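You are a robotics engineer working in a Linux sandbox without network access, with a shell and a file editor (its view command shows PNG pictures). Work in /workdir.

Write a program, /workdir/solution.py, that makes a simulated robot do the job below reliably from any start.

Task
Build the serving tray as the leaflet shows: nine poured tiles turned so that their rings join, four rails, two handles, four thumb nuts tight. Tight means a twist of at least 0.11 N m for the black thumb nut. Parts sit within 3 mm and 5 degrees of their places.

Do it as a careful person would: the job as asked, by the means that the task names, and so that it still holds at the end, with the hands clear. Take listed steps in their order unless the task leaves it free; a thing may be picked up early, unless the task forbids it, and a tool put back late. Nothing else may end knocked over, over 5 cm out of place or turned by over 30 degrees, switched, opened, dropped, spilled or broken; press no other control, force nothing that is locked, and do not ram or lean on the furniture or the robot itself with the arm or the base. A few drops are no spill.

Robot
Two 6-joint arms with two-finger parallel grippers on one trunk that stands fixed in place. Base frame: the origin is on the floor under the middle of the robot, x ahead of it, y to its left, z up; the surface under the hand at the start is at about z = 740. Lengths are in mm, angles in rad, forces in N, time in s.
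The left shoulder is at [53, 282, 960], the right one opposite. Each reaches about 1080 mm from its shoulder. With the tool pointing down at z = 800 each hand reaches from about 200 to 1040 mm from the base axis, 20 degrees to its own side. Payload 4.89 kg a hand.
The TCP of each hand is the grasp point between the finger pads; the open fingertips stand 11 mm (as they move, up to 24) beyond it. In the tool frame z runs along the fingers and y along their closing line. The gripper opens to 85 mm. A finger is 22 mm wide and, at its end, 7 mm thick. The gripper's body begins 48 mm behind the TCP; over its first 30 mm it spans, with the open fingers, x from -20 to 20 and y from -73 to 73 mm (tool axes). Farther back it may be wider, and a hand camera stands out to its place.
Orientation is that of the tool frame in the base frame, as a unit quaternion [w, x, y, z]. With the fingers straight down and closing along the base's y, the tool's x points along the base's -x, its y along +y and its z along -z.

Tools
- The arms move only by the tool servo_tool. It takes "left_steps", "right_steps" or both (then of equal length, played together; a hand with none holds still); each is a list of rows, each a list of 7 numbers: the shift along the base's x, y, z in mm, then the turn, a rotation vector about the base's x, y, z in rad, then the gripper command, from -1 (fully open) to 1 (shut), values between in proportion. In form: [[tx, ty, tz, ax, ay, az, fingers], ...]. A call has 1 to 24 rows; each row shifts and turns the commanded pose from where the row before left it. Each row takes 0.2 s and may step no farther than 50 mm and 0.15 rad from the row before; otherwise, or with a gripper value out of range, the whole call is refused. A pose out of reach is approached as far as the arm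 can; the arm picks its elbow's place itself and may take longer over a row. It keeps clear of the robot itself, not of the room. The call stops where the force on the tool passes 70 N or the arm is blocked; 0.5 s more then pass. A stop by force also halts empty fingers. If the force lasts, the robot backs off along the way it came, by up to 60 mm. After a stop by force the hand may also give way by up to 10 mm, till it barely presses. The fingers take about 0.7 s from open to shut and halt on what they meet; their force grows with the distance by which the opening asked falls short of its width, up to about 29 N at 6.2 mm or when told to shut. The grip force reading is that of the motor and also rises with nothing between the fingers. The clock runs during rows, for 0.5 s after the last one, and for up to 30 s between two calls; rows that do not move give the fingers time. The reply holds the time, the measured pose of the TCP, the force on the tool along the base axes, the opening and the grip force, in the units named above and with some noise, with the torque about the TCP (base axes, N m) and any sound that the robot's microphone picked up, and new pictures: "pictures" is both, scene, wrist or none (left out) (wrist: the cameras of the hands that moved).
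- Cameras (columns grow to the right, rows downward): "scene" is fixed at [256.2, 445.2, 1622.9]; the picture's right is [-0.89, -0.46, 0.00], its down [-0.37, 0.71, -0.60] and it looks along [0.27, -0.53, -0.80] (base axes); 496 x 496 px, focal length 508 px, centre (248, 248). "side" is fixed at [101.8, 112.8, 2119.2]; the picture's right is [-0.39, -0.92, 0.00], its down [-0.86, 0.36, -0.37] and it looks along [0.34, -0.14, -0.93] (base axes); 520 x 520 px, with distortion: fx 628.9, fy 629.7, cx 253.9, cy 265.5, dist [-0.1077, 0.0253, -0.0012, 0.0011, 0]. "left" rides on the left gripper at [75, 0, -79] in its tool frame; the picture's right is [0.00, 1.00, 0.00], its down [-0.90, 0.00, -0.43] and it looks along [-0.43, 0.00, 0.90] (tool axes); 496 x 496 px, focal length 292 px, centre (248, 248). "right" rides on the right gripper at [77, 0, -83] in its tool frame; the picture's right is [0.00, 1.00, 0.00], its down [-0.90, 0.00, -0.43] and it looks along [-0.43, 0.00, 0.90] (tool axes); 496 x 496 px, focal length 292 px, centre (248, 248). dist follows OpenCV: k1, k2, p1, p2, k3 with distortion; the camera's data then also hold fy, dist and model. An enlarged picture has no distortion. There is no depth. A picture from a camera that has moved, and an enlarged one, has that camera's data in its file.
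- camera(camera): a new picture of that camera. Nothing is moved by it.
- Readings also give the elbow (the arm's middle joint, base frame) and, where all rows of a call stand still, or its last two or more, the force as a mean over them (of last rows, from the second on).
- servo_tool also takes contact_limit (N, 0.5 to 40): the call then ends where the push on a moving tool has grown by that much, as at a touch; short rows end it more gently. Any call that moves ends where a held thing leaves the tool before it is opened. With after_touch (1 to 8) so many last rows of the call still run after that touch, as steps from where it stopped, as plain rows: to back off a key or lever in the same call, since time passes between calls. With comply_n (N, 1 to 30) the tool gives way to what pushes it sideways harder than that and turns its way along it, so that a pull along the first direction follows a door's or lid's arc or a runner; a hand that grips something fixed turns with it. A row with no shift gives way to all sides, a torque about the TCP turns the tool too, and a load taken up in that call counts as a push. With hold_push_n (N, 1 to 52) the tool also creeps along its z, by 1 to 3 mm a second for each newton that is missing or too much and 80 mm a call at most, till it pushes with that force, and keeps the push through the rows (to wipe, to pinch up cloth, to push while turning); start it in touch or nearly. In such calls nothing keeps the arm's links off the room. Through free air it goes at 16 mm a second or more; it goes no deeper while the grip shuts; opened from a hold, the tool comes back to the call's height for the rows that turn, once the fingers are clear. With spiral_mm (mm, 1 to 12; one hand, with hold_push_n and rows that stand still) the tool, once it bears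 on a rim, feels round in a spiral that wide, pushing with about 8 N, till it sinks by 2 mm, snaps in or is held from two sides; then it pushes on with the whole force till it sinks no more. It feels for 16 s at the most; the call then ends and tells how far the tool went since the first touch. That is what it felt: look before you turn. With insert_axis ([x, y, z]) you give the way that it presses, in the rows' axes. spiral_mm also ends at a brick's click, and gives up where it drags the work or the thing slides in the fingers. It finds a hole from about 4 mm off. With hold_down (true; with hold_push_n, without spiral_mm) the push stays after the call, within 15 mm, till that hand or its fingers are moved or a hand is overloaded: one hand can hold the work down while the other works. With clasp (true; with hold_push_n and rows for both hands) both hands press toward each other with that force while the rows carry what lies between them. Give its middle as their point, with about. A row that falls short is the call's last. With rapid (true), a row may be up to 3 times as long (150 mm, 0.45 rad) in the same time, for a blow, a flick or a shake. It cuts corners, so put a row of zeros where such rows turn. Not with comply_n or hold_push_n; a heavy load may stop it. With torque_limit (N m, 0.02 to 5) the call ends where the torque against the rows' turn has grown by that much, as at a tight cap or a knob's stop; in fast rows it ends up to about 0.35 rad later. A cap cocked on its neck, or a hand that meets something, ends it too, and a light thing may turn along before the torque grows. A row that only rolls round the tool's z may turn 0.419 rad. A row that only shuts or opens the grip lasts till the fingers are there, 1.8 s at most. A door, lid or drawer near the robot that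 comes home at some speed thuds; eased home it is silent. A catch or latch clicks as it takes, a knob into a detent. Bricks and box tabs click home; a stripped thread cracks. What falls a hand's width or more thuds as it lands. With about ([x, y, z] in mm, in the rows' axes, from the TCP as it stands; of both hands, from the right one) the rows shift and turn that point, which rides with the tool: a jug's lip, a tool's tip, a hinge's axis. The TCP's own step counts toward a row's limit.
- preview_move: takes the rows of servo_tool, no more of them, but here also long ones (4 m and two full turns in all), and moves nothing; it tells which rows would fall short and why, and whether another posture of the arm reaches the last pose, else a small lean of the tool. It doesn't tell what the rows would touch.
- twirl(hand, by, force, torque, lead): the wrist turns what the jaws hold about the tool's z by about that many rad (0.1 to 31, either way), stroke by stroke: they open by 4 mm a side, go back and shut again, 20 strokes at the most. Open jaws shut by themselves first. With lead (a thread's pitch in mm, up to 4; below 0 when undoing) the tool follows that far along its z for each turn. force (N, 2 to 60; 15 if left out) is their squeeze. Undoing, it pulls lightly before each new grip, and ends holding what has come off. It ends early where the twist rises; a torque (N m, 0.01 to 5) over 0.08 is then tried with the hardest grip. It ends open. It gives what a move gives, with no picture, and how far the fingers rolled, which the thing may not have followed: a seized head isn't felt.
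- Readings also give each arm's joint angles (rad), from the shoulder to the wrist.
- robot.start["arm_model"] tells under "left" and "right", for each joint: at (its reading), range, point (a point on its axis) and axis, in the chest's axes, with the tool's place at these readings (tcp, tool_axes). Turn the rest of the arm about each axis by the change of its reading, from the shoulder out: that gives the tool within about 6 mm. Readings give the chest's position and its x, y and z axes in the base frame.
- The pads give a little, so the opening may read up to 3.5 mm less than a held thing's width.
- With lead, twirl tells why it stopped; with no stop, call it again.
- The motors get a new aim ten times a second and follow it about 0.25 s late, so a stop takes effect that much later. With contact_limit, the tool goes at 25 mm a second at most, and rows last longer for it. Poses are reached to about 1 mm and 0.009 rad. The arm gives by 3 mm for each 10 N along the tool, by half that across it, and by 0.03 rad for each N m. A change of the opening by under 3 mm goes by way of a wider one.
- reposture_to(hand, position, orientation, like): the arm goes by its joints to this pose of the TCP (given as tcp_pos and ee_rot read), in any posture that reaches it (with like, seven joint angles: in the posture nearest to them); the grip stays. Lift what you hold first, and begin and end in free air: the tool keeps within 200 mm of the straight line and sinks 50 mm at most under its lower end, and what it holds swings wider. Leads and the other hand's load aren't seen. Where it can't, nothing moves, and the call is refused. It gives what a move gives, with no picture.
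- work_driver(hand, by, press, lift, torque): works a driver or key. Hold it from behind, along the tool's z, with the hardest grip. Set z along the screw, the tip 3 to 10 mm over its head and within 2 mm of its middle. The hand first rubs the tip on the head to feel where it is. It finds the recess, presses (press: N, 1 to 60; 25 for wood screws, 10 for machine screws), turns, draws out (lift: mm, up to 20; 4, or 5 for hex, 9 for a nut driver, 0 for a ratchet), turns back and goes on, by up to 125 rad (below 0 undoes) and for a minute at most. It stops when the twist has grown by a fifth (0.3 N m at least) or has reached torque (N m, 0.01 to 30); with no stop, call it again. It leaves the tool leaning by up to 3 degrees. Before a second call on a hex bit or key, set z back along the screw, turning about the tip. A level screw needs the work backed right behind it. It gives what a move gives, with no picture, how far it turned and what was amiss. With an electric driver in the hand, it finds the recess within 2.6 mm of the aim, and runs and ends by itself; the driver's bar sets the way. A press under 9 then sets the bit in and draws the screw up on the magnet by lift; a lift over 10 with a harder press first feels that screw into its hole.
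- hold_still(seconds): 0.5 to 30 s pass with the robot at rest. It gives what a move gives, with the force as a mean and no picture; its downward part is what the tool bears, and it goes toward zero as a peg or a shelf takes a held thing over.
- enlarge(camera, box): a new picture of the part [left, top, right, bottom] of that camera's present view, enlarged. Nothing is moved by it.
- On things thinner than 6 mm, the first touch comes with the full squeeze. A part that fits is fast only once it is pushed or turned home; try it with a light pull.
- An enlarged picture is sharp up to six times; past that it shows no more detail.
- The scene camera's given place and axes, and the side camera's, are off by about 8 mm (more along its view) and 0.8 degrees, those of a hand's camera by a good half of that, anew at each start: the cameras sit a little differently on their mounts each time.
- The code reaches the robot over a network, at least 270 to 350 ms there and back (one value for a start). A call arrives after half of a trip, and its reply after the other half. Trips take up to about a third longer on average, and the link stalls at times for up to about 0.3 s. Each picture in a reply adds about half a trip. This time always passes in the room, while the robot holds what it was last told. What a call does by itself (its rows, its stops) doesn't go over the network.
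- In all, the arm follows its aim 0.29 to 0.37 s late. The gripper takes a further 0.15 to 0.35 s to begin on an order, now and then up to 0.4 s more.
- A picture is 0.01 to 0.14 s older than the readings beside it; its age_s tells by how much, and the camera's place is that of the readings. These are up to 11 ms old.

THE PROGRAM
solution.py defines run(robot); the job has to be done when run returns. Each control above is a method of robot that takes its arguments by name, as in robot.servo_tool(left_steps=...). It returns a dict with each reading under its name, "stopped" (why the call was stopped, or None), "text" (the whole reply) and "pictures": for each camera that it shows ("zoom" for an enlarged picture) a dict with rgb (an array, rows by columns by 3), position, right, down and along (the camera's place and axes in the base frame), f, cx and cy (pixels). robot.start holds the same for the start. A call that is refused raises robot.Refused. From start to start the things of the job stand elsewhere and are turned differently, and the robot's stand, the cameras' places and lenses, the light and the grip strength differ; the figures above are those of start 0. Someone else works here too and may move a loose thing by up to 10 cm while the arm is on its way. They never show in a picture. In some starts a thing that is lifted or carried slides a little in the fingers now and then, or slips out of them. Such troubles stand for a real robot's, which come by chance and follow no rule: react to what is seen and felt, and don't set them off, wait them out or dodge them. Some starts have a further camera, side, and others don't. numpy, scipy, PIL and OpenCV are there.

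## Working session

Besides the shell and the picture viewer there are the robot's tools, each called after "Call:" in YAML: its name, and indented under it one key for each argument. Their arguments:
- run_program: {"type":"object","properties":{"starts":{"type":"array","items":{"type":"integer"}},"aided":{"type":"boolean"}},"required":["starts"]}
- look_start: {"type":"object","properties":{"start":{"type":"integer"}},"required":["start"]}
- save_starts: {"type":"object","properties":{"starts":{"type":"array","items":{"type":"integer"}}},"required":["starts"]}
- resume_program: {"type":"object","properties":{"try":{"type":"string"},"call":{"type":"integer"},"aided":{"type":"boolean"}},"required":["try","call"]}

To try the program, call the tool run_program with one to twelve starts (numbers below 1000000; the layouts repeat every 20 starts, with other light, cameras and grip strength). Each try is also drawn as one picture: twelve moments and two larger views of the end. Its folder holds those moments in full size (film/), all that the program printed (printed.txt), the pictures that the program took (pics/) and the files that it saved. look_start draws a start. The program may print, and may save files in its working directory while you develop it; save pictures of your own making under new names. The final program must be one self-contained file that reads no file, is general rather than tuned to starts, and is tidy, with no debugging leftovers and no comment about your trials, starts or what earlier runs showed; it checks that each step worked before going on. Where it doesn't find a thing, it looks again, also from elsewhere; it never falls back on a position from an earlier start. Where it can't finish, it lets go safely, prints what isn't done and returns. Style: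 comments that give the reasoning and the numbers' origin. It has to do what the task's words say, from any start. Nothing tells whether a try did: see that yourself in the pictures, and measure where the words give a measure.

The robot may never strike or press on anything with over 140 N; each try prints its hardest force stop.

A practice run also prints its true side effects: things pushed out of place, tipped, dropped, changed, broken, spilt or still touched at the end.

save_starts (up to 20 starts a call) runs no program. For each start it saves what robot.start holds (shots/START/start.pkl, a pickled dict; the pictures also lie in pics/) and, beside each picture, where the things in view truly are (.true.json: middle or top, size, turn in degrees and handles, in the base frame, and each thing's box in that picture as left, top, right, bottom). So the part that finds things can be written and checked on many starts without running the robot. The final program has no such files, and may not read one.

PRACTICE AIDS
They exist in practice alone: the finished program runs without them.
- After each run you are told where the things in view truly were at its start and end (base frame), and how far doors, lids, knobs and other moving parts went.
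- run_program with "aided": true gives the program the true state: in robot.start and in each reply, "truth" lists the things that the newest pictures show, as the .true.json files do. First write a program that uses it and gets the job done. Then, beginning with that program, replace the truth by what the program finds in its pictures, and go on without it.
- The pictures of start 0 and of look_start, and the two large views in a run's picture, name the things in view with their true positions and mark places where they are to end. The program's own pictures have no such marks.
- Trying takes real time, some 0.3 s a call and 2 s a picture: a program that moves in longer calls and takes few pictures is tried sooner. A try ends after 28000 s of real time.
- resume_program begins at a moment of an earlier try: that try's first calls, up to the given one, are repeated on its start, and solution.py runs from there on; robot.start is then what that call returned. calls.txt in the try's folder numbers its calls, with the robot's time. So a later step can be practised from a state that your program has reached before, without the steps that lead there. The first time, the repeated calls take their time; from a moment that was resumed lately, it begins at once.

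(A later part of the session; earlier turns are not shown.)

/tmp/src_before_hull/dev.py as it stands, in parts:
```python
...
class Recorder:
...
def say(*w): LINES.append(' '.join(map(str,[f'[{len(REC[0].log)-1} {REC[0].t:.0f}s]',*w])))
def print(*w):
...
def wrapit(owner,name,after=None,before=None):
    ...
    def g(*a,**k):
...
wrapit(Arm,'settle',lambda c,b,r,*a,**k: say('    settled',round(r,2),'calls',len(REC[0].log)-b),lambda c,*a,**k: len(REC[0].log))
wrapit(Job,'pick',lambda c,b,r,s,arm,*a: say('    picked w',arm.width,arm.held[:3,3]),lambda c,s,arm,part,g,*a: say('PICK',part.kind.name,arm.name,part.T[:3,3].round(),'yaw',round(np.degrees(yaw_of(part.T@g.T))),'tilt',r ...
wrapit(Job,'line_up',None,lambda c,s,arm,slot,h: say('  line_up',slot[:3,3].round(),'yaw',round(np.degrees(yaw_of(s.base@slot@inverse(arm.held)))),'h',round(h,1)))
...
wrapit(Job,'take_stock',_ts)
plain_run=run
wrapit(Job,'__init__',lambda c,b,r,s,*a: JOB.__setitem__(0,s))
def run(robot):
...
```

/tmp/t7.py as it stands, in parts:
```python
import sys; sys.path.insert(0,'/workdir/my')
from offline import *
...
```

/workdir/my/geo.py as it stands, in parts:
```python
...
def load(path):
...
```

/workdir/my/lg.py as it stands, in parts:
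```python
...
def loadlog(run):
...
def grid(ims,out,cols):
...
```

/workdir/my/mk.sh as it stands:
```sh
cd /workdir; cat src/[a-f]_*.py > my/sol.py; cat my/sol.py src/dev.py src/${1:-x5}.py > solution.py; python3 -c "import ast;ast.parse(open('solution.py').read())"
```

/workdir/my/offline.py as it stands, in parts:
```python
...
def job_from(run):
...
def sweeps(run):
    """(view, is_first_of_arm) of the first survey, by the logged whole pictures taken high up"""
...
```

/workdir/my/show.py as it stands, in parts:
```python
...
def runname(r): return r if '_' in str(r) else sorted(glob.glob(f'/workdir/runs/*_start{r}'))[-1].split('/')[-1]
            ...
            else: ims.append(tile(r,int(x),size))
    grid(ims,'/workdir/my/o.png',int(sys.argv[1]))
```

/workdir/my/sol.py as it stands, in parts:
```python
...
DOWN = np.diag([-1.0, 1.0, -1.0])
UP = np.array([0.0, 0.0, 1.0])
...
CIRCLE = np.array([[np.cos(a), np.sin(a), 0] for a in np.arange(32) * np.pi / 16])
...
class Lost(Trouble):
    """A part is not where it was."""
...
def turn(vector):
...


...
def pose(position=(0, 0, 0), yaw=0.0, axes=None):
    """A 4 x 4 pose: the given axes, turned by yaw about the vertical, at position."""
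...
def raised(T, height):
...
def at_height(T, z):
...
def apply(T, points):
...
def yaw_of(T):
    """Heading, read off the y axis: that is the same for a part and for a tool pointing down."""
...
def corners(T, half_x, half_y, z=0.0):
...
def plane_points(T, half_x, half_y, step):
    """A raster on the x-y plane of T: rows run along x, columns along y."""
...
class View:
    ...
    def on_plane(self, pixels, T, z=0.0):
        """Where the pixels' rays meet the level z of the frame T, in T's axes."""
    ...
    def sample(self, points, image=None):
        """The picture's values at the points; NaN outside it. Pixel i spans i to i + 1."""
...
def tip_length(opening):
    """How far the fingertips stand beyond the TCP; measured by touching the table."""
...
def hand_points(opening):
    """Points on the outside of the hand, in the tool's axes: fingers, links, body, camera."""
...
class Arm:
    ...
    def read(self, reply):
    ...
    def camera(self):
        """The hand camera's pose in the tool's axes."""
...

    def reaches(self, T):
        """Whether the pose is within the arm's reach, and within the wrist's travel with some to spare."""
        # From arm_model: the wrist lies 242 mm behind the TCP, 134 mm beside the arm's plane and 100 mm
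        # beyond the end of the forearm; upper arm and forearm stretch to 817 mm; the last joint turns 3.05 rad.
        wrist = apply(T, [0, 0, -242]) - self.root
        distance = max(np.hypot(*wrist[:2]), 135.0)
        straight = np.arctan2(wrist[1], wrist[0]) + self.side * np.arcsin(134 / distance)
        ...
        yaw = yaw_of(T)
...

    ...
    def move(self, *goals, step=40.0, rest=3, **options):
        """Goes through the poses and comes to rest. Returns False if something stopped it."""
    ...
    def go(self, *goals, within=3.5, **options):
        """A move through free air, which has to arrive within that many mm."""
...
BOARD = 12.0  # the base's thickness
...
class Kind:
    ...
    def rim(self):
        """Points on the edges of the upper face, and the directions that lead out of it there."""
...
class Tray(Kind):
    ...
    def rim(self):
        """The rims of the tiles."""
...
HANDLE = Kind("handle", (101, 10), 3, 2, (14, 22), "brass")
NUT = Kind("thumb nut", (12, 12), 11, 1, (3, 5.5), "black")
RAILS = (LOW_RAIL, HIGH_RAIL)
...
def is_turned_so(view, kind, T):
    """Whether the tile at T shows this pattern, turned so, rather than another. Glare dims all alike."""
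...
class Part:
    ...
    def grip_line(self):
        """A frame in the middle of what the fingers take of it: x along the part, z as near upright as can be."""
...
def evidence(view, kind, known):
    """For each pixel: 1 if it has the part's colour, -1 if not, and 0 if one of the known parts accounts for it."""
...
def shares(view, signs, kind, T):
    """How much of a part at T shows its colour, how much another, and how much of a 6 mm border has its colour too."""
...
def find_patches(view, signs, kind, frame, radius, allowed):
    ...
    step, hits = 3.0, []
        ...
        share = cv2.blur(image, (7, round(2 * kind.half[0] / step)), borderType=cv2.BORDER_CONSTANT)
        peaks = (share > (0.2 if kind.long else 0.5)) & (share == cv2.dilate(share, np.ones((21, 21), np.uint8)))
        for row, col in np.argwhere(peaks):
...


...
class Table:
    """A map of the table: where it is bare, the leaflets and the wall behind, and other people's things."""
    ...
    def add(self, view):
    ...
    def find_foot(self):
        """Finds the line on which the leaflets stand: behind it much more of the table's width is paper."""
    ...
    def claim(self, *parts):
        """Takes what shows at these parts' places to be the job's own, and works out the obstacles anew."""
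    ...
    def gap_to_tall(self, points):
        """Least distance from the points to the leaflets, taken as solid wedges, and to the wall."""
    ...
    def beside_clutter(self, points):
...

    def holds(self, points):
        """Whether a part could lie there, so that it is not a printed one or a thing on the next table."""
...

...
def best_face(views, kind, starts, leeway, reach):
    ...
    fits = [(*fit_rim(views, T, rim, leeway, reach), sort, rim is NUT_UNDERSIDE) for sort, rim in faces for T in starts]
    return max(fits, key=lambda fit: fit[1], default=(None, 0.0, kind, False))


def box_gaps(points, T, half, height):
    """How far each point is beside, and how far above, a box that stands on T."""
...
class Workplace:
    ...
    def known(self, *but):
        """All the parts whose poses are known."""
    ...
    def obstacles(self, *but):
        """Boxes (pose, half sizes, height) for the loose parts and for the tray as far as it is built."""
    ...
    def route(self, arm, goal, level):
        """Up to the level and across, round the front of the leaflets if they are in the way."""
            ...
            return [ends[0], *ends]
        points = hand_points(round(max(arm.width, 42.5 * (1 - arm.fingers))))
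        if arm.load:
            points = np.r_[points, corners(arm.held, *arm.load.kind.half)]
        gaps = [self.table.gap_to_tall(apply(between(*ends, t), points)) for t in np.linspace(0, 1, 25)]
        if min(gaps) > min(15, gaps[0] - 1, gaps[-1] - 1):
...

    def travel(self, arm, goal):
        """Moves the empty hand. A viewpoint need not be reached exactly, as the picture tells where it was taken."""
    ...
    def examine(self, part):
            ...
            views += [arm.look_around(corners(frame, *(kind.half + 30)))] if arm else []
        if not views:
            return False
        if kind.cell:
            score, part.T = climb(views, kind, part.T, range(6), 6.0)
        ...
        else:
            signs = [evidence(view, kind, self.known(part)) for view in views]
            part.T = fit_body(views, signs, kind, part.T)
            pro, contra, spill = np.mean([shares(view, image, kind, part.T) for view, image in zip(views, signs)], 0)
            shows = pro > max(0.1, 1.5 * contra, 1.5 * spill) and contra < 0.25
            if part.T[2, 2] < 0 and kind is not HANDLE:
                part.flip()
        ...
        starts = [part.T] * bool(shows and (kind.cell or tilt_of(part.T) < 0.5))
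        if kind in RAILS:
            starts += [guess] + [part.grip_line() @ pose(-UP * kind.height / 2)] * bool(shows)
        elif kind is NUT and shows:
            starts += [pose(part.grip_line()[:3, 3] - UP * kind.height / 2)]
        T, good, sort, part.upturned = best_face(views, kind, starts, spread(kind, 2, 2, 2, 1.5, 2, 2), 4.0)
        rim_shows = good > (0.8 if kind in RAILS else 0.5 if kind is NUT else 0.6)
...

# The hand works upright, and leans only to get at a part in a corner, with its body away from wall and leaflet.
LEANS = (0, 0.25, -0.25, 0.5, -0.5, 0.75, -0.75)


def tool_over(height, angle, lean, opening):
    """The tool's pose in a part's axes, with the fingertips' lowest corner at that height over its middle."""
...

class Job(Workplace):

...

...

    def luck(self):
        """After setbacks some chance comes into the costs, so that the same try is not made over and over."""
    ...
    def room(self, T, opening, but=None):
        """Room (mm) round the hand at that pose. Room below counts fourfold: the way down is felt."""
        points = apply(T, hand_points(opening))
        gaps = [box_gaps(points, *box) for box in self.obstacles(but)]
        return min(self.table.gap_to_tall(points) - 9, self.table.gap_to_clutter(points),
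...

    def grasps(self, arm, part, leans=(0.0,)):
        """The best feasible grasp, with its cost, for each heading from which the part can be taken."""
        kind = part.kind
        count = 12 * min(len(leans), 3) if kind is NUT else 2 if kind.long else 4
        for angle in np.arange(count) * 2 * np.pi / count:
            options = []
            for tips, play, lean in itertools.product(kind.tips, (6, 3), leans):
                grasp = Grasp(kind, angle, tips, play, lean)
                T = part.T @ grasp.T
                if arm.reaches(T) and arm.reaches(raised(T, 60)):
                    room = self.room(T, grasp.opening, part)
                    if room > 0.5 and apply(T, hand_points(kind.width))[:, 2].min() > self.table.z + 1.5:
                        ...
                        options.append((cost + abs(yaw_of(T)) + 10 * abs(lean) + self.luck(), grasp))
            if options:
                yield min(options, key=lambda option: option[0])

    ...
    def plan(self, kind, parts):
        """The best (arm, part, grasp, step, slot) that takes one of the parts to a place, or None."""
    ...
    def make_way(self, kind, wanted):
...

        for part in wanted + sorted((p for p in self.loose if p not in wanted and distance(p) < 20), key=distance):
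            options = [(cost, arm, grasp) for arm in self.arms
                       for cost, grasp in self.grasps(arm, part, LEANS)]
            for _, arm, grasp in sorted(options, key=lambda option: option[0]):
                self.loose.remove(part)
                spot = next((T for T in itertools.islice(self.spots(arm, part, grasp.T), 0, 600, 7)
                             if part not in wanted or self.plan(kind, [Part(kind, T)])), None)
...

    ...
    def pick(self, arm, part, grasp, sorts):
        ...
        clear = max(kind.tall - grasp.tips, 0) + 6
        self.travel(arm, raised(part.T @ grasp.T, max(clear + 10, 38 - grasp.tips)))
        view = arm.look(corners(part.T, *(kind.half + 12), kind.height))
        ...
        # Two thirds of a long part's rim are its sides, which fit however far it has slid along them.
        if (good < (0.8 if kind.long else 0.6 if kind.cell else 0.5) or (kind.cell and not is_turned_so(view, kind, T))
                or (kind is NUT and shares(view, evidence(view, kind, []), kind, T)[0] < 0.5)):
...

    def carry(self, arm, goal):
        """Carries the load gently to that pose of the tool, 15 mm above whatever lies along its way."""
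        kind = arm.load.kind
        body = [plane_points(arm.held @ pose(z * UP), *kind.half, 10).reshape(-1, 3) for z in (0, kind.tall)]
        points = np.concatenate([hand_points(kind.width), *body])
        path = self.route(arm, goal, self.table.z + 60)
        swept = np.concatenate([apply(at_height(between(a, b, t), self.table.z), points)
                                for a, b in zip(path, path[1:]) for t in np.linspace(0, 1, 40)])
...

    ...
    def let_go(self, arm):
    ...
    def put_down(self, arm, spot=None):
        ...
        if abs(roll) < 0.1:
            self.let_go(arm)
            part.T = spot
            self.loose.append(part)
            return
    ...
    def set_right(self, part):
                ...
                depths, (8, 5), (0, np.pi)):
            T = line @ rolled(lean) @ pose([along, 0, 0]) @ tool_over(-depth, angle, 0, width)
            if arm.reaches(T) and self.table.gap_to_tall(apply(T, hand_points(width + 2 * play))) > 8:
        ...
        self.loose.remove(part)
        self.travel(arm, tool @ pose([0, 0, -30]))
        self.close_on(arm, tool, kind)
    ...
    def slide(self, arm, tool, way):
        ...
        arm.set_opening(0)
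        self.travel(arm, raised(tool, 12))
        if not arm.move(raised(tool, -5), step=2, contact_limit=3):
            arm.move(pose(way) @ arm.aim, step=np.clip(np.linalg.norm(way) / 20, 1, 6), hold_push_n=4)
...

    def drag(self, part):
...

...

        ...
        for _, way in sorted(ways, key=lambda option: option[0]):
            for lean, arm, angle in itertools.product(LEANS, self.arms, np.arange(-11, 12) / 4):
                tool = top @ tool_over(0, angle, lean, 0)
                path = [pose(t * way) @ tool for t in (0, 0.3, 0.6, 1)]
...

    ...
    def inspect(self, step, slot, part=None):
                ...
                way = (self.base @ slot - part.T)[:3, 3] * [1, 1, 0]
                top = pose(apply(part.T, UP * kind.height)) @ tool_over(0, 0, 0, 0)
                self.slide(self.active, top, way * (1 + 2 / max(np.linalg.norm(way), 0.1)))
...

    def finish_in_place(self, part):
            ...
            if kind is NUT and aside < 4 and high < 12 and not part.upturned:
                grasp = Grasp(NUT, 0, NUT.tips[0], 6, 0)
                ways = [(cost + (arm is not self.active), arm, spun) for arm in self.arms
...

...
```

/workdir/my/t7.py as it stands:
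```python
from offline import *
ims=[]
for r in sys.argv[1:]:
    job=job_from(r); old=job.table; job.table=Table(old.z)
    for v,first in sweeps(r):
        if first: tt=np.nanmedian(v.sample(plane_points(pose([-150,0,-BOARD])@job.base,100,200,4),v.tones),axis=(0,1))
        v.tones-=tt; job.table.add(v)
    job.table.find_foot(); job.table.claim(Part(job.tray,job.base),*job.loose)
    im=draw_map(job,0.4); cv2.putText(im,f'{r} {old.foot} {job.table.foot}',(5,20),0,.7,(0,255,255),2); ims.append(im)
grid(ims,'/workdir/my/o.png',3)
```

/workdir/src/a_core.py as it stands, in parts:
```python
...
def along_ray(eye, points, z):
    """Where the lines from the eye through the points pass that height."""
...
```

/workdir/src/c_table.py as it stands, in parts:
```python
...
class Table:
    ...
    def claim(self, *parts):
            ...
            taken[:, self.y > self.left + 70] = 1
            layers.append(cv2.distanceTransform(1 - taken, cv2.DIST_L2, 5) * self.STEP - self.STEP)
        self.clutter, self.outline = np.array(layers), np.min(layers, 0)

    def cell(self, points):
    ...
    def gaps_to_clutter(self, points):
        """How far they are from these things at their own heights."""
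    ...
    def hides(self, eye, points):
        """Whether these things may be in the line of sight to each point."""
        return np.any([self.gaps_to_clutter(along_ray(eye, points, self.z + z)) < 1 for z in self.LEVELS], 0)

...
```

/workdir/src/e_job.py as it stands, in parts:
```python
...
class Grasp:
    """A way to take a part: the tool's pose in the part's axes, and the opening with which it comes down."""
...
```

```bash
cd /workdir; cat > /tmp/e2.py <<'E'
import sys; sys.path.insert(0,'/workdir/my'); from ed import *
cut('''        points = apply(T, hand_points(opening))
        gaps = [box_gaps(points, *box) for box in self.obstacles(but)]''','''    def grasps(self''','''        points = np.concatenate([apply(T, hand_points(opening) - back * UP) for back in (0, 12, 24, STANDOFF)])
        gaps = [box_gaps(points, *box) for box in self.obstacles(but)]
        return min(self.table.gap_to_tall(points) - 9, self.table.gaps_to_clutter(points).min(),
                   *(np.maximum(beside, 4 * above - 3).min() for beside, above in gaps))

''')
sub('''LEANS = (0, 0.25, -0.25, 0.5, -0.5, 0.75, -0.75)
''','''LEANS = (0, 0.25, -0.25, 0.5, -0.5, 0.75, -0.75)
# From this far back along the fingers, their tips are above a handle's bar and do not hide a part from the camera.
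STANDOFF = 36
''')
sub('''# The hand works upright, and leans only to get at a part in a corner, with its body away from wall and leaflet.''',
'''# The hand works upright. It leans only to get at a part in a corner or under an overhang.''')
sub('''        self.travel(arm, raised(part.T @ grasp.T, max(clear + 10, 38 - grasp.tips)))''',
'''        self.travel(arm, part.T @ grasp.T @ pose(-STANDOFF * UP))''')
cut('''                if arm.reaches(T) and arm.reaches(raised(T, 60)):
                    room = self.room''','''            if options:''','''                if not (arm.reaches(T) and arm.reaches(raised(T, 60))):
                    continue
                room = self.room(T, grasp.opening, part)
                if room < 0.5 or apply(T, hand_points(kind.width))[:, 2].min() < self.table.z + 1.5:
                    continue
                hidden = self.table.hides(apply(T, arm.camera[:3, 3] - STANDOFF * UP), rim).mean()
                if hidden < 0.15:
                    cost = 12 / min(room, play, 6) + (tips - kind.tips[0]) / 2 + 15 / min(room + 3, 15)
                    cost += sum(1 + 6 * np.cos(angle - g.angle) ** 2 + 3 * (tips == g.tips) for g in part.tried)
                    options.append((cost + abs(yaw_of(T)) + 10 * abs(lean) + 20 * hidden + self.luck(), grasp))
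''')
sub('''        kind = part.kind
        count = 12 * min(len(leans), 3)''','''        kind, rim = part.kind, apply(part.T, part.kind.rim()[0])
        count = 12 * min(len(leans), 3)''')
sub('''    def reaches(self, T):''','''    def points(self):
        """Points on the hand and on its load, in the tool's axes."""
        points = [hand_points(round(max(self.width, 42.5 * (1 - self.fingers))))]
        for z in (0, self.load.kind.tall) if self.load else ():
            points.append(plane_points(self.held @ pose(z * UP), *self.load.kind.half, 5).reshape(-1, 3))
        return np.concatenate(points)

    def reaches(self, T):''')
sub('''        points = hand_points(round(max(arm.width, 42.5 * (1 - arm.fingers))))
        if arm.load:
            points = np.r_[points, corners(arm.held, *arm.load.kind.half)]
''','''        points = arm.points()
''')
sub('''        kind = arm.load.kind
        body = [plane_points(arm.held @ pose(z * UP), *kind.half, 10).reshape(-1, 3) for z in (0, kind.tall)]
        points = np.concatenate([hand_points(kind.width), *body])
        path = self.route(arm, goal, self.table.z + 60)
''','''        self.back_out(arm)
        points, path = arm.points(), self.route(arm, goal, self.table.z + 60)
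''')
sub('''    def carry(self, arm, goal):''','''    def back_out(self, arm):
        """If something overhangs the hand or its load, rises on a slant that leads away from it."""
        def gap(way):
            return min(self.table.gaps_to_clutter(points + t * way).min() for t in (0.2, 0.4, 0.6, 0.8, 1))

        points, straight = apply(arm.T, arm.points()), 50 * UP
        if self.prepared and gap(straight) < 2:
            way = max([straight, *(straight + 35 * CIRCLE[::2])], key=gap)
            arm.go(pose(way) @ arm.aim, step=8, rest=1)

    def carry(self, arm, goal):''')
sub('''            self.let_go(arm)
        arm.go(at_height(arm.aim, max(arm.aim[2, 3], self.level)), within=20)''','''            self.let_go(arm)
        self.back_out(arm)
        arm.go(at_height(arm.aim, max(arm.aim[2, 3], self.level)), within=20)''')
sub('''        self.travel(arm, raised(tool, 12))
        if not arm.move(raised(tool, -5), step=2, contact_limit=3):''','''        self.travel(arm, tool @ pose(-STANDOFF * UP))
        if not arm.move(tool @ pose(6 * UP), step=2, contact_limit=3):''')
sub('''        self.travel(arm, tool @ pose([0, 0, -30]))''','''        self.travel(arm, tool @ pose(-STANDOFF * UP))''')
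# examine
sub('''        if not views:
            return False
        if kind.cell:''','''        views = [view for view in views if not self.table.hides(view.eye, frame[None, :3, 3])[0]] or views
        if not views:
            return False
        if kind.cell:''')
sub('''            signs = [evidence(view, kind, self.known(part)) for view in views]
''','''            signs = [evidence(view, kind, self.known(part)) for view in views]
            if kind is NUT:
                # Other people's black things would draw the outline onto themselves.
                signs = [image * ~self.table.covered(view) for view, image in zip(views, signs)]
''')
sub('''            shows = pro > max(0.1, 1.5 * contra, 1.5 * spill) and contra < 0.25''','''            # A nut's knurled flank is lighter than its faces.
            shows = pro > max(0.1, 1.5 * contra, 1.5 * spill) and contra < (0.4 if kind is NUT else 0.25)''')
cut('''        if kind in RAILS:
            starts += [guess] + [part''','''        T, good, sort, part.upturned''','''        if kind in (NUT, *RAILS):
            upright = pose(part.grip_line()[:3, 3]) if kind is NUT else part.grip_line()
            starts += [guess] + [upright @ pose(-UP * kind.height / 2)] * bool(shows)
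''')
sub('''    def holds(self, points):''','''    def covered(self, view):
        """The pixels that may show these things."""
        pixels = np.moveaxis(np.indices(view.rgb.shape[:2])[::-1], 0, -1)
        return self.hides(view.eye, view.on_plane(pixels, np.eye(4), self.z))

    def holds(self, points):''')
sub("(share > (0.2 if kind.long else 0.5))","(share > (0.2 if kind.long else 0.35))")
E
python3 /tmp/e2.py; sh my/mk.sh x5; awk 'length>120' my/sol.py; cat /tmp/t7.py; cat my/lg.py
```

```text
import sys; sys.path.insert(0,'/workdir/my')
from offline import *
for run in ('022_start89','022_start90','022_start85','022_start88'):
  log,notes=loadlog(run); k=0
  for n in notes:
    if isinstance(n,dict) and n['tag']=='body' and 'nut' in n['kind']:
        k+=1
        if k>9: break
        views=[View(pic(log,i),m,tt) for (i,m),tt in zip(n['views'],n['tts'])]
        known=[Part(KIND[a] if a in KIND else Tray(),T) for a,T in n['known']]
        signs=[evidence(v,NUT,known) for v in views]
        T=fit_body(views,signs,NUT,n['T0']); p=Part(NUT,T)
        sh=np.mean([shares(v,s,NUT,T) for v,s in zip(views,signs)],0)
        if T[2,2]<0: p.flip()
        p.T = p.T @ pose(yaw=np.arctan2(-p.T[2, 0], p.T[2, 1]))
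        starts=[p.T]*bool(tilt_of(p.T)<0.5)+[pose(p.grip_line()[:3, 3] - UP * 5.5)]
        T2,good,_,up=best_face(views,NUT,starts,spread(NUT,2,2,2,1.5,2,2),4.0)
        print(run,n['views'][-1][0],sh,'body tilt',round(np.degrees(tilt_of(p.T))),T2[:3,3].round(1),'tilt',round(np.degrees(tilt_of(T2))),round(good,2),up)
import pickle, cv2, numpy as np, sys, glob
sys.path.insert(0,'/workdir/my')
from montage import montage
np.set_printoptions(precision=2, suppress=True, linewidth=200)
def loadlog(run):
    log,notes=pickle.load(open(f'/workdir/runs/{run}/log.pkl','rb'))
    return log,notes
def pic(log,i,name=None):
    ps=log[i][2]['pictures']; p=ps[name] if name else list(ps.values())[0]
    return dict(p,rgb=cv2.imdecode(p['rgb'],1))
def bgr(a): return np.ascontiguousarray(np.clip(np.nan_to_num(a),0,255).astype(np.uint8)[:,:,::-1])
def ortho(view,T,hx,hy,step,grid=5,gain=1.3,label=''):
    from a_core import plane_points
    im=bgr(view.sample(plane_points(T,hx,hy,step))*gain)
    n0=round(hx/step); n1=round(hy/step); ov=im.copy()
    if grid:
        for k in np.arange(-int(hx/grid),int(hx/grid)+1)*grid:
            r=int(round(n0+k/step)); cv2.line(ov,(0,r),(im.shape[1],r),(255,255,0),1); cv2.putText(im,f'{k:g}',(2,r-2),0,.35,(255,255,0),1)
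        for k in np.arange(-int(hy/grid),int(hy/grid)+1)*grid:
            c=int(round(n1+k/step)); cv2.line(ov,(c,0),(c,im.shape[0]),(255,255,0),1); cv2.putText(im,f'{k:g}',(c+2,im.shape[0]-3),0,.35,(255,255,0),1)
        im=cv2.addWeighted(im,.75,ov,.25,0)
    cv2.putText(im,label,(30,14),0,.45,(0,255,255),1)
    return im
def grid(ims,out,cols):
    h=max(i.shape[0] for i in ims); w=max(i.shape[1] for i in ims)
    ims=[cv2.copyMakeBorder(i,0,h-i.shape[0],0,w-i.shape[1],0) for i in ims]
    while len(ims)%cols: ims.append(np.zeros_like(ims[0]))
    cv2.imwrite(out,np.vstack([np.hstack(ims[i:i+cols]) for i in range(0,len(ims),cols)]))
sys.path.insert(0,'/workdir/src')
def plot(series,h=150,w=1500,lim=None,label='',marks=()):
    im=np.full((h,w,3),255,np.uint8); series=[np.asarray(s,float) for s in series]
    lo,hi=lim or (min(s.min() for s in series),max(s.max() for s in series))
    Y=lambda v:(h-8-(np.asarray(v)-lo)/(hi-lo+1e-9)*(h-16)).astype(int); n=len(series[0]); X=(50+np.arange(n)*(w-60)/max(n-1,1)).astype(int)
    for v in np.linspace(lo,hi,5): cv2.line(im,(50,int(Y(v))),(w,int(Y(v))),(220,220,220),1); cv2.putText(im,f'{v:.3g}',(2,int(Y(v))+3),0,.35,(0,0,0),1)
    for i,t in marks: cv2.line(im,(X[i],0),(X[i],h),(200,200,0),1); cv2.putText(im,t,(X[i]+2,h-2),0,.4,(0,0,0),1)
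    for s,c in zip(series,[(0,0,255),(0,150,0),(255,0,0),(0,0,0)]):
        p=np.stack([X,Y(s)],1).astype(np.int32); cv2.polylines(im,[p],False,c,1)
        for q in p: cv2.circle(im,tuple(map(int,q)),2,c,-1)
    cv2.putText(im,label,(60,12),0,.45,(0,0,0),1); return im
def tri(obs):
    A=np.zeros((3,3)); b=np.zeros(3)
    for v,uv in obs:
        r=v.rays(np.array(uv,float)); r/=np.linalg.norm(r); M=np.eye(3)-np.outer(r,r); A+=M; b+=M@v.eye
    return np.linalg.solve(A,b)
def survey(r):
    from a_core import View
    log,notes=loadlog(('008' if r<30 else '009')+f'_start{r}'); N=notes[-1]
    return [View(pic(log,n[2]),N[n[1]]) for n in notes[:-1] if n[0]=='survey'],N
```

```bash
cd /workdir; cat > /tmp/e3.py <<'E'
import sys; sys.path.insert(0,'/workdir/my'); from ed import *
sub('''    return max(fits, key=lambda fit: fit[1], default=(None, 0.0, kind, False))
''','''    if kind is NUT:
        # Any round hole or stud makes half of a nut's rim.
        fits = [fit for fit in fits if any(shares(v, evidence(v, NUT, []), NUT, fit[0])[0] > 0.5 for v in views)]
    return max(fits, key=lambda fit: fit[1], default=(None, 0.0, kind, False))
''')
cut('''        if (good < (0.8 if kind.long else 0.6 if kind.cell else 0.5) or''','''            self.loose.remove(part)
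            raise Lost(part, f"the {kind.name} is not where it was")''','''        if good < (0.8 if kind.long else 0.6 if kind.cell else 0.5) or (kind.cell and not is_turned_so(view, kind, T)):
''')
E
python3 /tmp/e3.py; sh my/mk.sh x5; awk 'length>120' my/sol.py
cat >> my/offline.py <<'E'
def job_new(run):
    """the job after prepare, with the table mapped anew from the logged sweeps"""
    log,notes=loadlog(runname(run)); j=job_from(run); old=j.table
    j.table=Table(old.z); tt=0
    for v,first in sweeps(run):
        if first:
            front = plane_points(pose([-150, 0, -BOARD]) @ j.base, 100, 200, 4)
            tt=np.nanmedian(v.sample(front, v.tones), axis=(0, 1))
        v.tones=v.tones-tt; j.table.add(v)
    j.table.find_foot(); j.table.claim(Part(j.tray,j.base),*j.loose); j.prepared=True
    return j
def latest():
    import os; best={}
    for r in sorted(glob.glob('/workdir/runs/0*_start*')):
        if os.path.exists(r+'/dev.txt') and 'STOCK' in open(r+'/dev.txt').read(): best[int(r.split('start')[1])%20]=r.split('/')[-1]
    return dict(sorted(best.items()))
E
cat > /tmp/t12.py <<'E'
import sys; sys.path.insert(0,'/workdir/my')
from offline import *
import time, multiprocessing as mp
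def one(a):
    l,run=a; t0=time.time(); j=job_new(run); t=j.table; out=[f'L{l} {run} {time.time()-t0:.1f}s']
    c=np.array([t.foot-226,t.left-859]); 
    im=np.zeros(t.seen.shape+(3,),np.uint8); im[t.seen]=90; im[t.bare]=170
    im[t.outline<=0]=(0,160,255); im[t.clutter[0]<=0]=(0,0,200)
    im=cv2.resize(im,None,fx=1,fy=1)
    for p in j.loose:
        q=corners(p.T,*p.kind.half)[[0,1,3,2]]; cv2.polylines(im,[np.int32(np.c_[q[:,1]-t.y[0],q[:,0]-t.x[0]]/3)],True,(0,100,0),1)
        d=t.beside_clutter(plane_points(p.T,*p.kind.half,5)).min()
        if d<35:
            g=[(round(c_,1),round(np.degrees(yaw_of(p.T@g.T)))) for c_,g in j.grasps(j.arms[1],p)]
            pl=j.plan(p.kind,[p])
            out.append(f'   {p.kind.name} d {d:.0f} grasps {g} plan {pl is not None}')
            if pl is None:
                t0=time.time(); g=sorted((round(c_,1),round(np.degrees(yaw_of(p.T@g.T))),round(np.arcsin(g.T[2,0]),2),g.tips,round(j.room(p.T@g.T,g.opening,p),1)) for c_,g in j.grasps(j.arms[1],p,LEANS)); out.append(f'      leaning {g[:5]} {time.time()-t0:.1f}s')
    im=im[::-1,::-1][60:300,50:].copy(); cv2.putText(im,str(l),(5,20),0,.7,(0,255,255),2)
    return out,im
with mp.Pool(4) as P: R=P.map(one,list(latest().items()))
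for o,_ in R: print('\n'.join(o))
grid([i for _,i in R],'/workdir/my/o.png',4)
E
nproc; python3 /tmp/t12.py
```

```text
2
L0 021_start80 5.2s
   corner tile d 33 grasps [(9.1, -161), (4.2, -71), (6.7, 19), (4.9, 109)] plan True
   middle tile d 11 grasps [(4.3, -74)] plan True
L1 019_start21 5.5s
   edge tile d 8 grasps [(6.4, 116), (4.2, -64)] plan True
   corner tile d 10 grasps [(4.8, -93), (4.7, 87)] plan True
L2 019_start22 7.1s
   thumb nut d 15 grasps [(12.6, 29), (7.3, 59), (12.2, -151), (5.5, -121)] plan True
   corner tile d 13 grasps [(6.7, 158), (3.4, -23)] plan True
L3 021_start83 6.2s
   middle tile d -3 grasps [] plan False
      leaning [(10.9, 45, 0.5, 2.5, 5.1), (11.6, -135, -0.5, 2.5, 5.1), (16.1, 135, 0.75, 2.5, 3.2), (17.4, -45, -0.75, 5.5, 3.2)] 1.2s
L4 019_start24 7.0s
   edge tile d 22 grasps [(5.6, -114), (10.5, -24), (4.7, 66)] plan True
   corner tile d 13 grasps [(4.8, -101), (5.3, 79)] plan True
L5 023_start85 6.9s
   thumb nut d 11 grasps [(11.0, -45), (15.4, 135), (4.3, -75)] plan True
   corner tile d 31 grasps [(5.2, 124), (7.4, -146), (4.0, -56), (5.5, 34)] plan True
L6 023_start86 6.9s
   corner tile d 28 grasps [(4.4, 79), (4.8, -101)] plan True
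   middle tile d -3 grasps [] plan False
      leaning [(15.3, 114, 0.75, 2.5, 3.4), (17.9, 24, 0.5, 5.5, 1.6), (20.2, -156, -0.5, 5.5, 1.6)] 1.6s
L7 022_start87 5.8s
L8 022_start88 6.6s
   corner tile d 21 grasps [(8.8, 90), (8.8, -90), (3.2, 0)] plan True
L9 023_start89 7.0s
   middle tile d -2 grasps [] plan False
      leaning [(9.9, 60, 0.5, 2.5, 5.7), (10.9, -120, -0.5, 2.5, 5.7), (12.7, -30, -0.75, 5.5, 10.3), (13.1, 150, 0.75, 2.5, 12.6)] 1.8s
L10 023_start90 6.3s
   corner tile d -2 grasps [] plan False
      leaning [(9.6, -90, -0.5, 4, 13.6), (9.6, 90, 0.5, 4, 13.6)] 1.1s
L11 023_start91 6.9s
   edge tile d 11 grasps [(3.4, -21)] plan True
L12 023_start92 5.6s
   thumb nut d -3 grasps [] plan False
      leaning [] 10.3s
   corner tile d 32 grasps [(4.6, 93), (4.5, -87), (5.4, 3)] plan True
L13 016_start73 3.5s
   thumb nut d 15 grasps [(4.2, -49), (10.0, 101), (7.9, 131), (8.4, -79)] plan True
L14 018_start74 7.4s
L15 021_start75 6.2s
   middle tile d -3 grasps [] plan False
      leaning [(9.5, -38, -0.5, 2.5, 5.8), (13.5, 142, 0.75, 2.5, 11.4)] 2.4s
L16 018_start76 6.1s
   edge tile d 28 grasps [(4.9, -103), (4.4, 77)] plan True
L17 017_start77 4.9s
   thumb nut d 26 grasps [(4.4, -59), (4.1, 61), (4.6, 91), (5.4, 121), (5.1, -119), (4.6, -89)] plan True
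   corner tile d 11 grasps [(4.3, -77), (6.2, 103)] plan True
   middle tile d 9 grasps [(9.4, 29), (8.8, -151)] plan True
L18 017_start78 5.2s
L19 021_start79 4.6s
   corner tile d 31 grasps [(4.9, -106), (15.5, -16), (4.3, 74), (18.1, 164)] plan True
   middle tile d 20 grasps [(4.2, 68), (5.0, -113)] plan True
```

View /workdir/my/o.png

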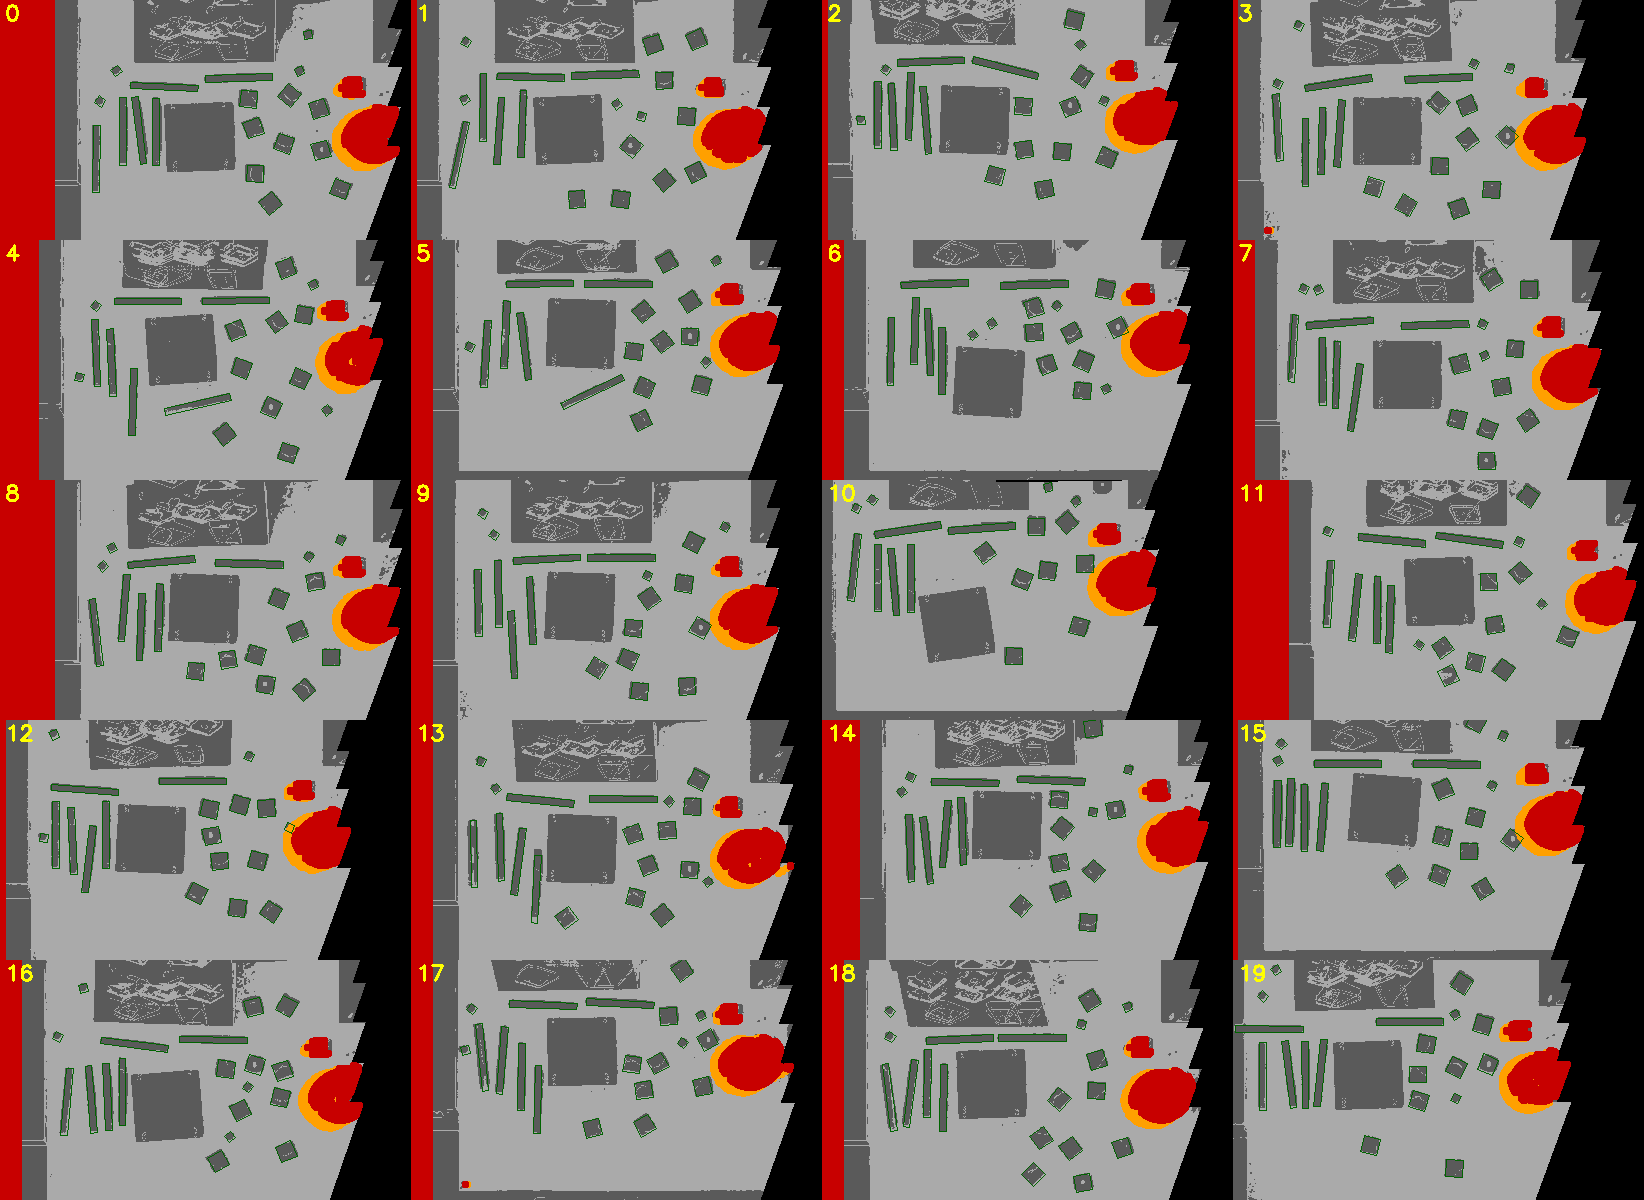

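```bash
cd /workdir; cat > /tmp/t13.py <<'E'
import sys; sys.path.insert(0,'/workdir/my')
from offline import *
j=job_new('023_start92'); t=j.table
nut=[p for p in j.loose if p.kind is NUT and p.T[1,3]<-300][0]
ims=[]
for h in t.LEVELS:
    P=plane_points(pose([*nut.T[:2,3],t.z+h]),80,80,0.5); g=t.gaps_to_clutter(P)
    im=np.where((g<0.5)[...,None],(0,0,200),(170,170,170)).astype(np.uint8)
    im[np.abs(np.linalg.norm(P[...,:2]-[624.1,-402],axis=-1)-88.3)<0.4]=0
    im[np.abs(np.linalg.norm(P[...,:2]-nut.T[:2,3],axis=-1)-12)<0.4]=(0,100,0)
    im=im[::-1,::-1].copy(); cv2.putText(im,str(h),(5,20),0,.7,(0,255,255),2); ims.append(im)
for eye,seen,bare in t.looks[-5:]:
    P=plane_points(pose([*nut.T[:2,3],t.z]),80,80,0.5)
    im=(map_coordinates(seen*1.+bare,t.cell(P),order=0)*100).astype(np.uint8)[...,None].repeat(3,-1)
    Q=along_ray(eye,P,t.z+46.5)
    im[np.abs(np.linalg.norm(Q[...,:2]-[624.1,-402],axis=-1)-88.3)<0.4]=(0,0,255)
    im[np.abs(np.linalg.norm(P[...,:2]-nut.T[:2,3],axis=-1)-22)<0.4]=(0,100,0)
    im=im[::-1,::-1].copy(); cv2.putText(im,str(eye.round()),(5,20),0,.5,(0,255,255),1); ims.append(im)
grid(ims,'/workdir/my/o.png',5)
for lean in LEANS:
    o=[]
    for a in np.arange(36)*np.pi/18:
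        g=Grasp(NUT,a,3,3,lean); T=nut.T@g.T
        o.append((round(j.room(T,g.opening,nut),1),round(np.degrees(yaw_of(T))),j.arms[1].reaches(T),round(t.hides(apply(T, j.arms[1].camera[:3, 3] - STANDOFF * UP), apply(nut.T,NUT.rim()[0])).mean(),2)))
    print(lean,sorted(o)[::-1][:4])
E
python3 /tmp/t13.py
```

```text
0 [(-3.0, 173, False, 0.14), (-3.0, 163, False, 0.19), (-3.0, 153, True, 0.38), (-3.0, 143, True, 0.61)]
0.25 [(-3.0, 173, False, 0.41), (-3.0, 163, False, 0.52), (-3.0, 153, True, 0.62), (-3.0, 143, True, 0.81)]
-0.25 [(-3.0, 173, False, 0.03), (-3.0, 163, False, 0.06), (-3.0, 153, True, 0.16), (-3.0, 143, True, 0.38)]
0.5 [(-2.7, 53, True, 0.86), (-3.0, 173, False, 0.78), (-3.0, 163, False, 0.8), (-3.0, 153, True, 0.83)]
-0.5 [(-2.7, -127, True, 0.33), (-3.0, 173, False, 0.05), (-3.0, 163, False, 0.0), (-3.0, 153, True, 0.0)]
0.75 [(-2.0, 63, True, 0.25), (-2.8, 73, True, 0.23), (-2.9, 53, True, 0.27), (-2.9, 43, True, 0.28)]
-0.75 [(-2.0, -117, True, 0.84), (-2.8, -107, True, 0.81), (-2.9, -127, True, 0.91), (-2.9, -137, True, 0.86)]
```

View /workdir/my/o.png

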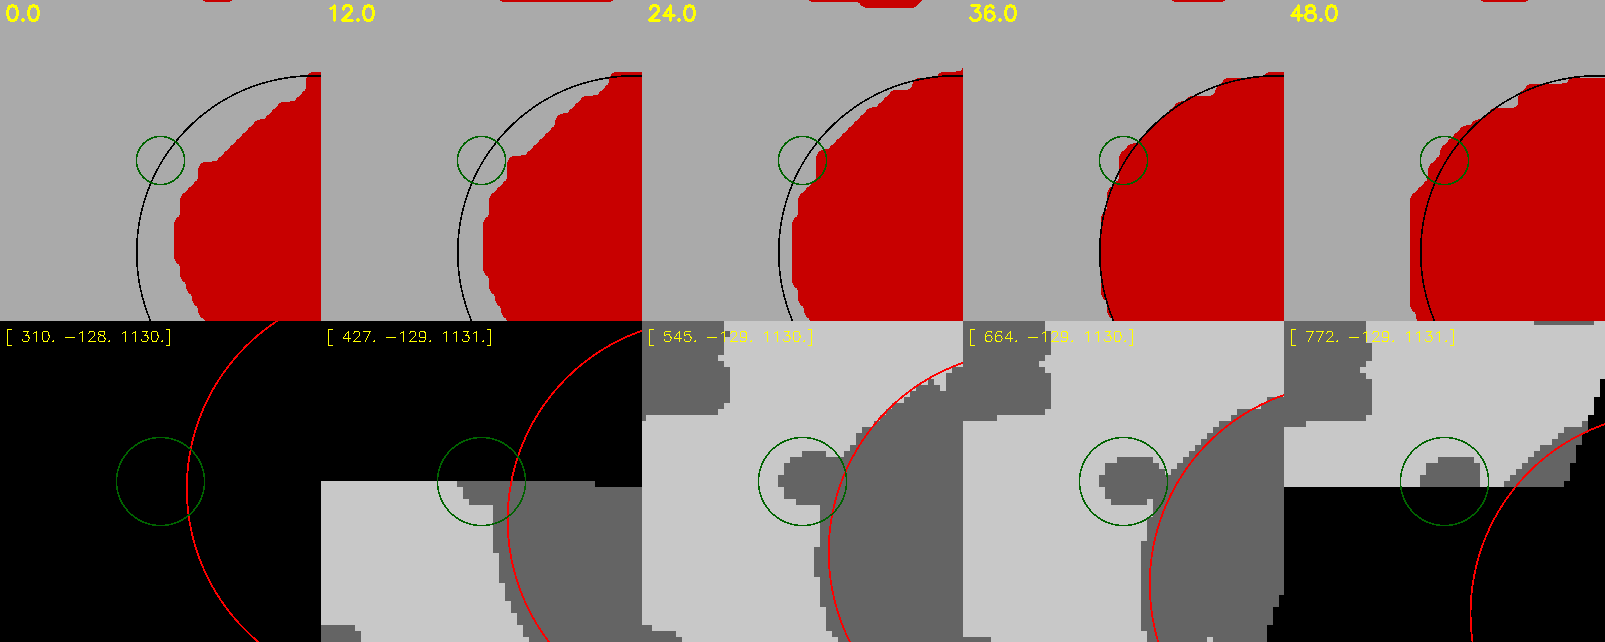

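```bash
cd /workdir; cat > /tmp/e4.py <<'E'
import sys; sys.path.insert(0,'/workdir/my'); from ed import *
cut('''# The hand works upright. It leans only''','''class Job(Workplace):''','''# The hand works upright. It leans about its closing line only to get at a part in a corner or under an overhang.
# That dips one corner of the 22 mm wide fingertips, so they are shifted to bring it near the part's middle.
UPRIGHT = [(0, 0)]
STANCES = UPRIGHT + [(sign * lean, -sign * shift)
                     for lean, shift in ((0.25, 8), (0.5, 8), (0.5, 2), (0.75, 8)) for sign in (1, -1)]
# From this far back along the fingers, their tips are above a handle's bar and do not hide a part from the camera.
STANDOFF = 36


def tool_over(height, angle, opening, lean=0, shift=0):
    """The tool's pose in a part's axes, with the fingertips' lowest corner at that height."""
    return (pose([0, 0, height + (11 - abs(shift)) * np.sin(abs(lean))], angle, turn([0, lean, 0]))
            @ pose([shift, 0, tip_length(opening)], axes=DOWN))


class Grasp:
    """A way to take a part: the tool's pose in the part's axes, and the opening with which it comes down."""

    def __init__(self, kind, angle, tips, play, lean=0, shift=0):
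        self.T = tool_over(tips, angle, kind.width, lean, shift)
        self.angle, self.tips = angle, tips
        self.opening = kind.width + 2 * play + 4 * (kind is HANDLE)


''')
sub("def grasps(self, arm, part, leans=(0.0,)):","def grasps(self, arm, part, stances=UPRIGHT):")
sub("min(len(leans), 3)","min(len(stances), 3)")
sub('''            for tips, play, lean in itertools.product(kind.tips, (6, 3), leans):
                grasp = Grasp(kind, angle, tips, play, lean)''','''            for tips, play, (lean, shift) in itertools.product(kind.tips, (6, 3), stances):
                grasp = Grasp(kind, angle, tips, play, lean, shift)''')
sub('''            options = [(cost, arm, grasp) for arm in self.arms
                       for cost, grasp in self.grasps(arm, part, LEANS)]''','''            options = [(cost, arm, grasp) for arm in self.arms for cost, grasp in self.grasps(arm, part, STANCES)]''')
sub("tool_over(-depth, angle, 0, width)","tool_over(-depth, angle, width)")
sub('''            for lean, arm, angle in itertools.product(LEANS, self.arms, np.arange(-11, 12) / 4):
                tool = top @ tool_over(0, angle, lean, 0)''','''            for stance, arm, angle in itertools.product(STANCES, self.arms, np.arange(-11, 12) / 4):
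                tool = top @ tool_over(0, angle, 0, *stance)''')
sub("tool_over(0, 0, 0, 0)","tool_over(0, 0, 0)")
sub("Grasp(NUT, 0, NUT.tips[0], 6, 0)","Grasp(NUT, 0, NUT.tips[0], 6)")
sub('''        return np.any([self.gaps_to_clutter(along_ray(eye, points, self.z + z)) < 1 for z in self.LEVELS], 0)''',
'''        heights = [np.maximum(self.z + level, points[..., 2:]) for level in self.LEVELS]
        return np.any([self.gaps_to_clutter(along_ray(eye, points, z)) < 0 for z in heights], 0)''')
E
python3 /tmp/e4.py; sh my/mk.sh x5; awk 'length>120' my/sol.py; sed -i 's/p,LEANS/p,STANCES/; s/if d<35/if d<5/' /tmp/t12.py; python3 /tmp/t12.py | grep -B1 "^  "
```

```text
L3 021_start83 5.8s
   middle tile d -3 grasps [] plan False
      leaning [(8.9, 45, 0.5, 2.5, 10.2), (10.5, -135, -0.5, 2.5, 10.2), (16.0, -45, -0.75, 5.5, 3.2), (16.1, 135, 0.75, 2.5, 3.2)] 2.3s
--
L6 023_start86 7.4s
   middle tile d -3 grasps [] plan False
      leaning [(15.3, 114, 0.75, 2.5, 3.4), (17.9, 24, 0.5, 5.5, 1.6), (20.2, -156, -0.5, 5.5, 1.6)] 2.8s
--
L9 023_start89 3.3s
   middle tile d -2 grasps [] plan False
      leaning [(9.1, 60, 0.5, 2.5, 10.6), (9.2, -30, -0.5, 2.5, 6.1), (10.2, -120, -0.5, 2.5, 10.6), (11.3, 150, 0.5, 2.5, 6.1)] 2.2s
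L10 023_start90 6.2s
   corner tile d -2 grasps [] plan False
      leaning [(9.6, -90, -0.5, 4, 13.6), (9.6, 90, 0.5, 4, 13.6), (28.5, 0, 0.5, 4, 0.6)] 1.9s
--
L12 023_start92 6.6s
   thumb nut d -3 grasps [] plan False
      leaning [(17.4, -127, -0.5, 3, 1.7), (18.4, -117, -0.5, 3, 1.5)] 13.6s
--
L15 021_start75 6.1s
   middle tile d -3 grasps [] plan False
      leaning [(8.7, -38, -0.5, 2.5, 11.0), (13.0, 142, 0.75, 2.5, 11.4)] 1.9s
```

```bash
cd /workdir; cat > /tmp/e5.py <<'E'
import sys; sys.path.insert(0,'/workdir/my'); from ed import *
sub("cv2.DIST_L2, 5) * self.STEP - self.STEP)","cv2.DIST_L2, 5) * self.STEP - self.STEP / 2)")
sub("plain_run=run\n","""def _bo(c,b,r,s,arm):
    if len(REC[0].log)>b[0]: say('    backed out',c,(arm.T-b[1])[:3,3].round(),'F',arm.force)
wrapit(Job,'back_out',_bo,lambda c,s,arm:(len(REC[0].log),arm.T))
plain_run=run
""")
sub("'tips',g.tips,","'lean',round(np.arcsin(g.T[2,0]),2),'tips',g.tips,")
E
python3 /tmp/e5.py; sh my/mk.sh x5; cat my/ev.sh
```

```text
grep -E "INJECT|Setback|examined|SET_RIGHT|DRAG|PUT_DOWN|MAKE_WAY|SLIDE|TIGHTEN|move (set_right)" /workdir/runs/$1/dev.txt | grep -v "injected" | sed -E 's/ [0-9]+s\]/]/; s/\*\* Setback://; s/\(stopped in row.*\)//; s/  +/ /g' | cut -c1-${2:-120}
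```

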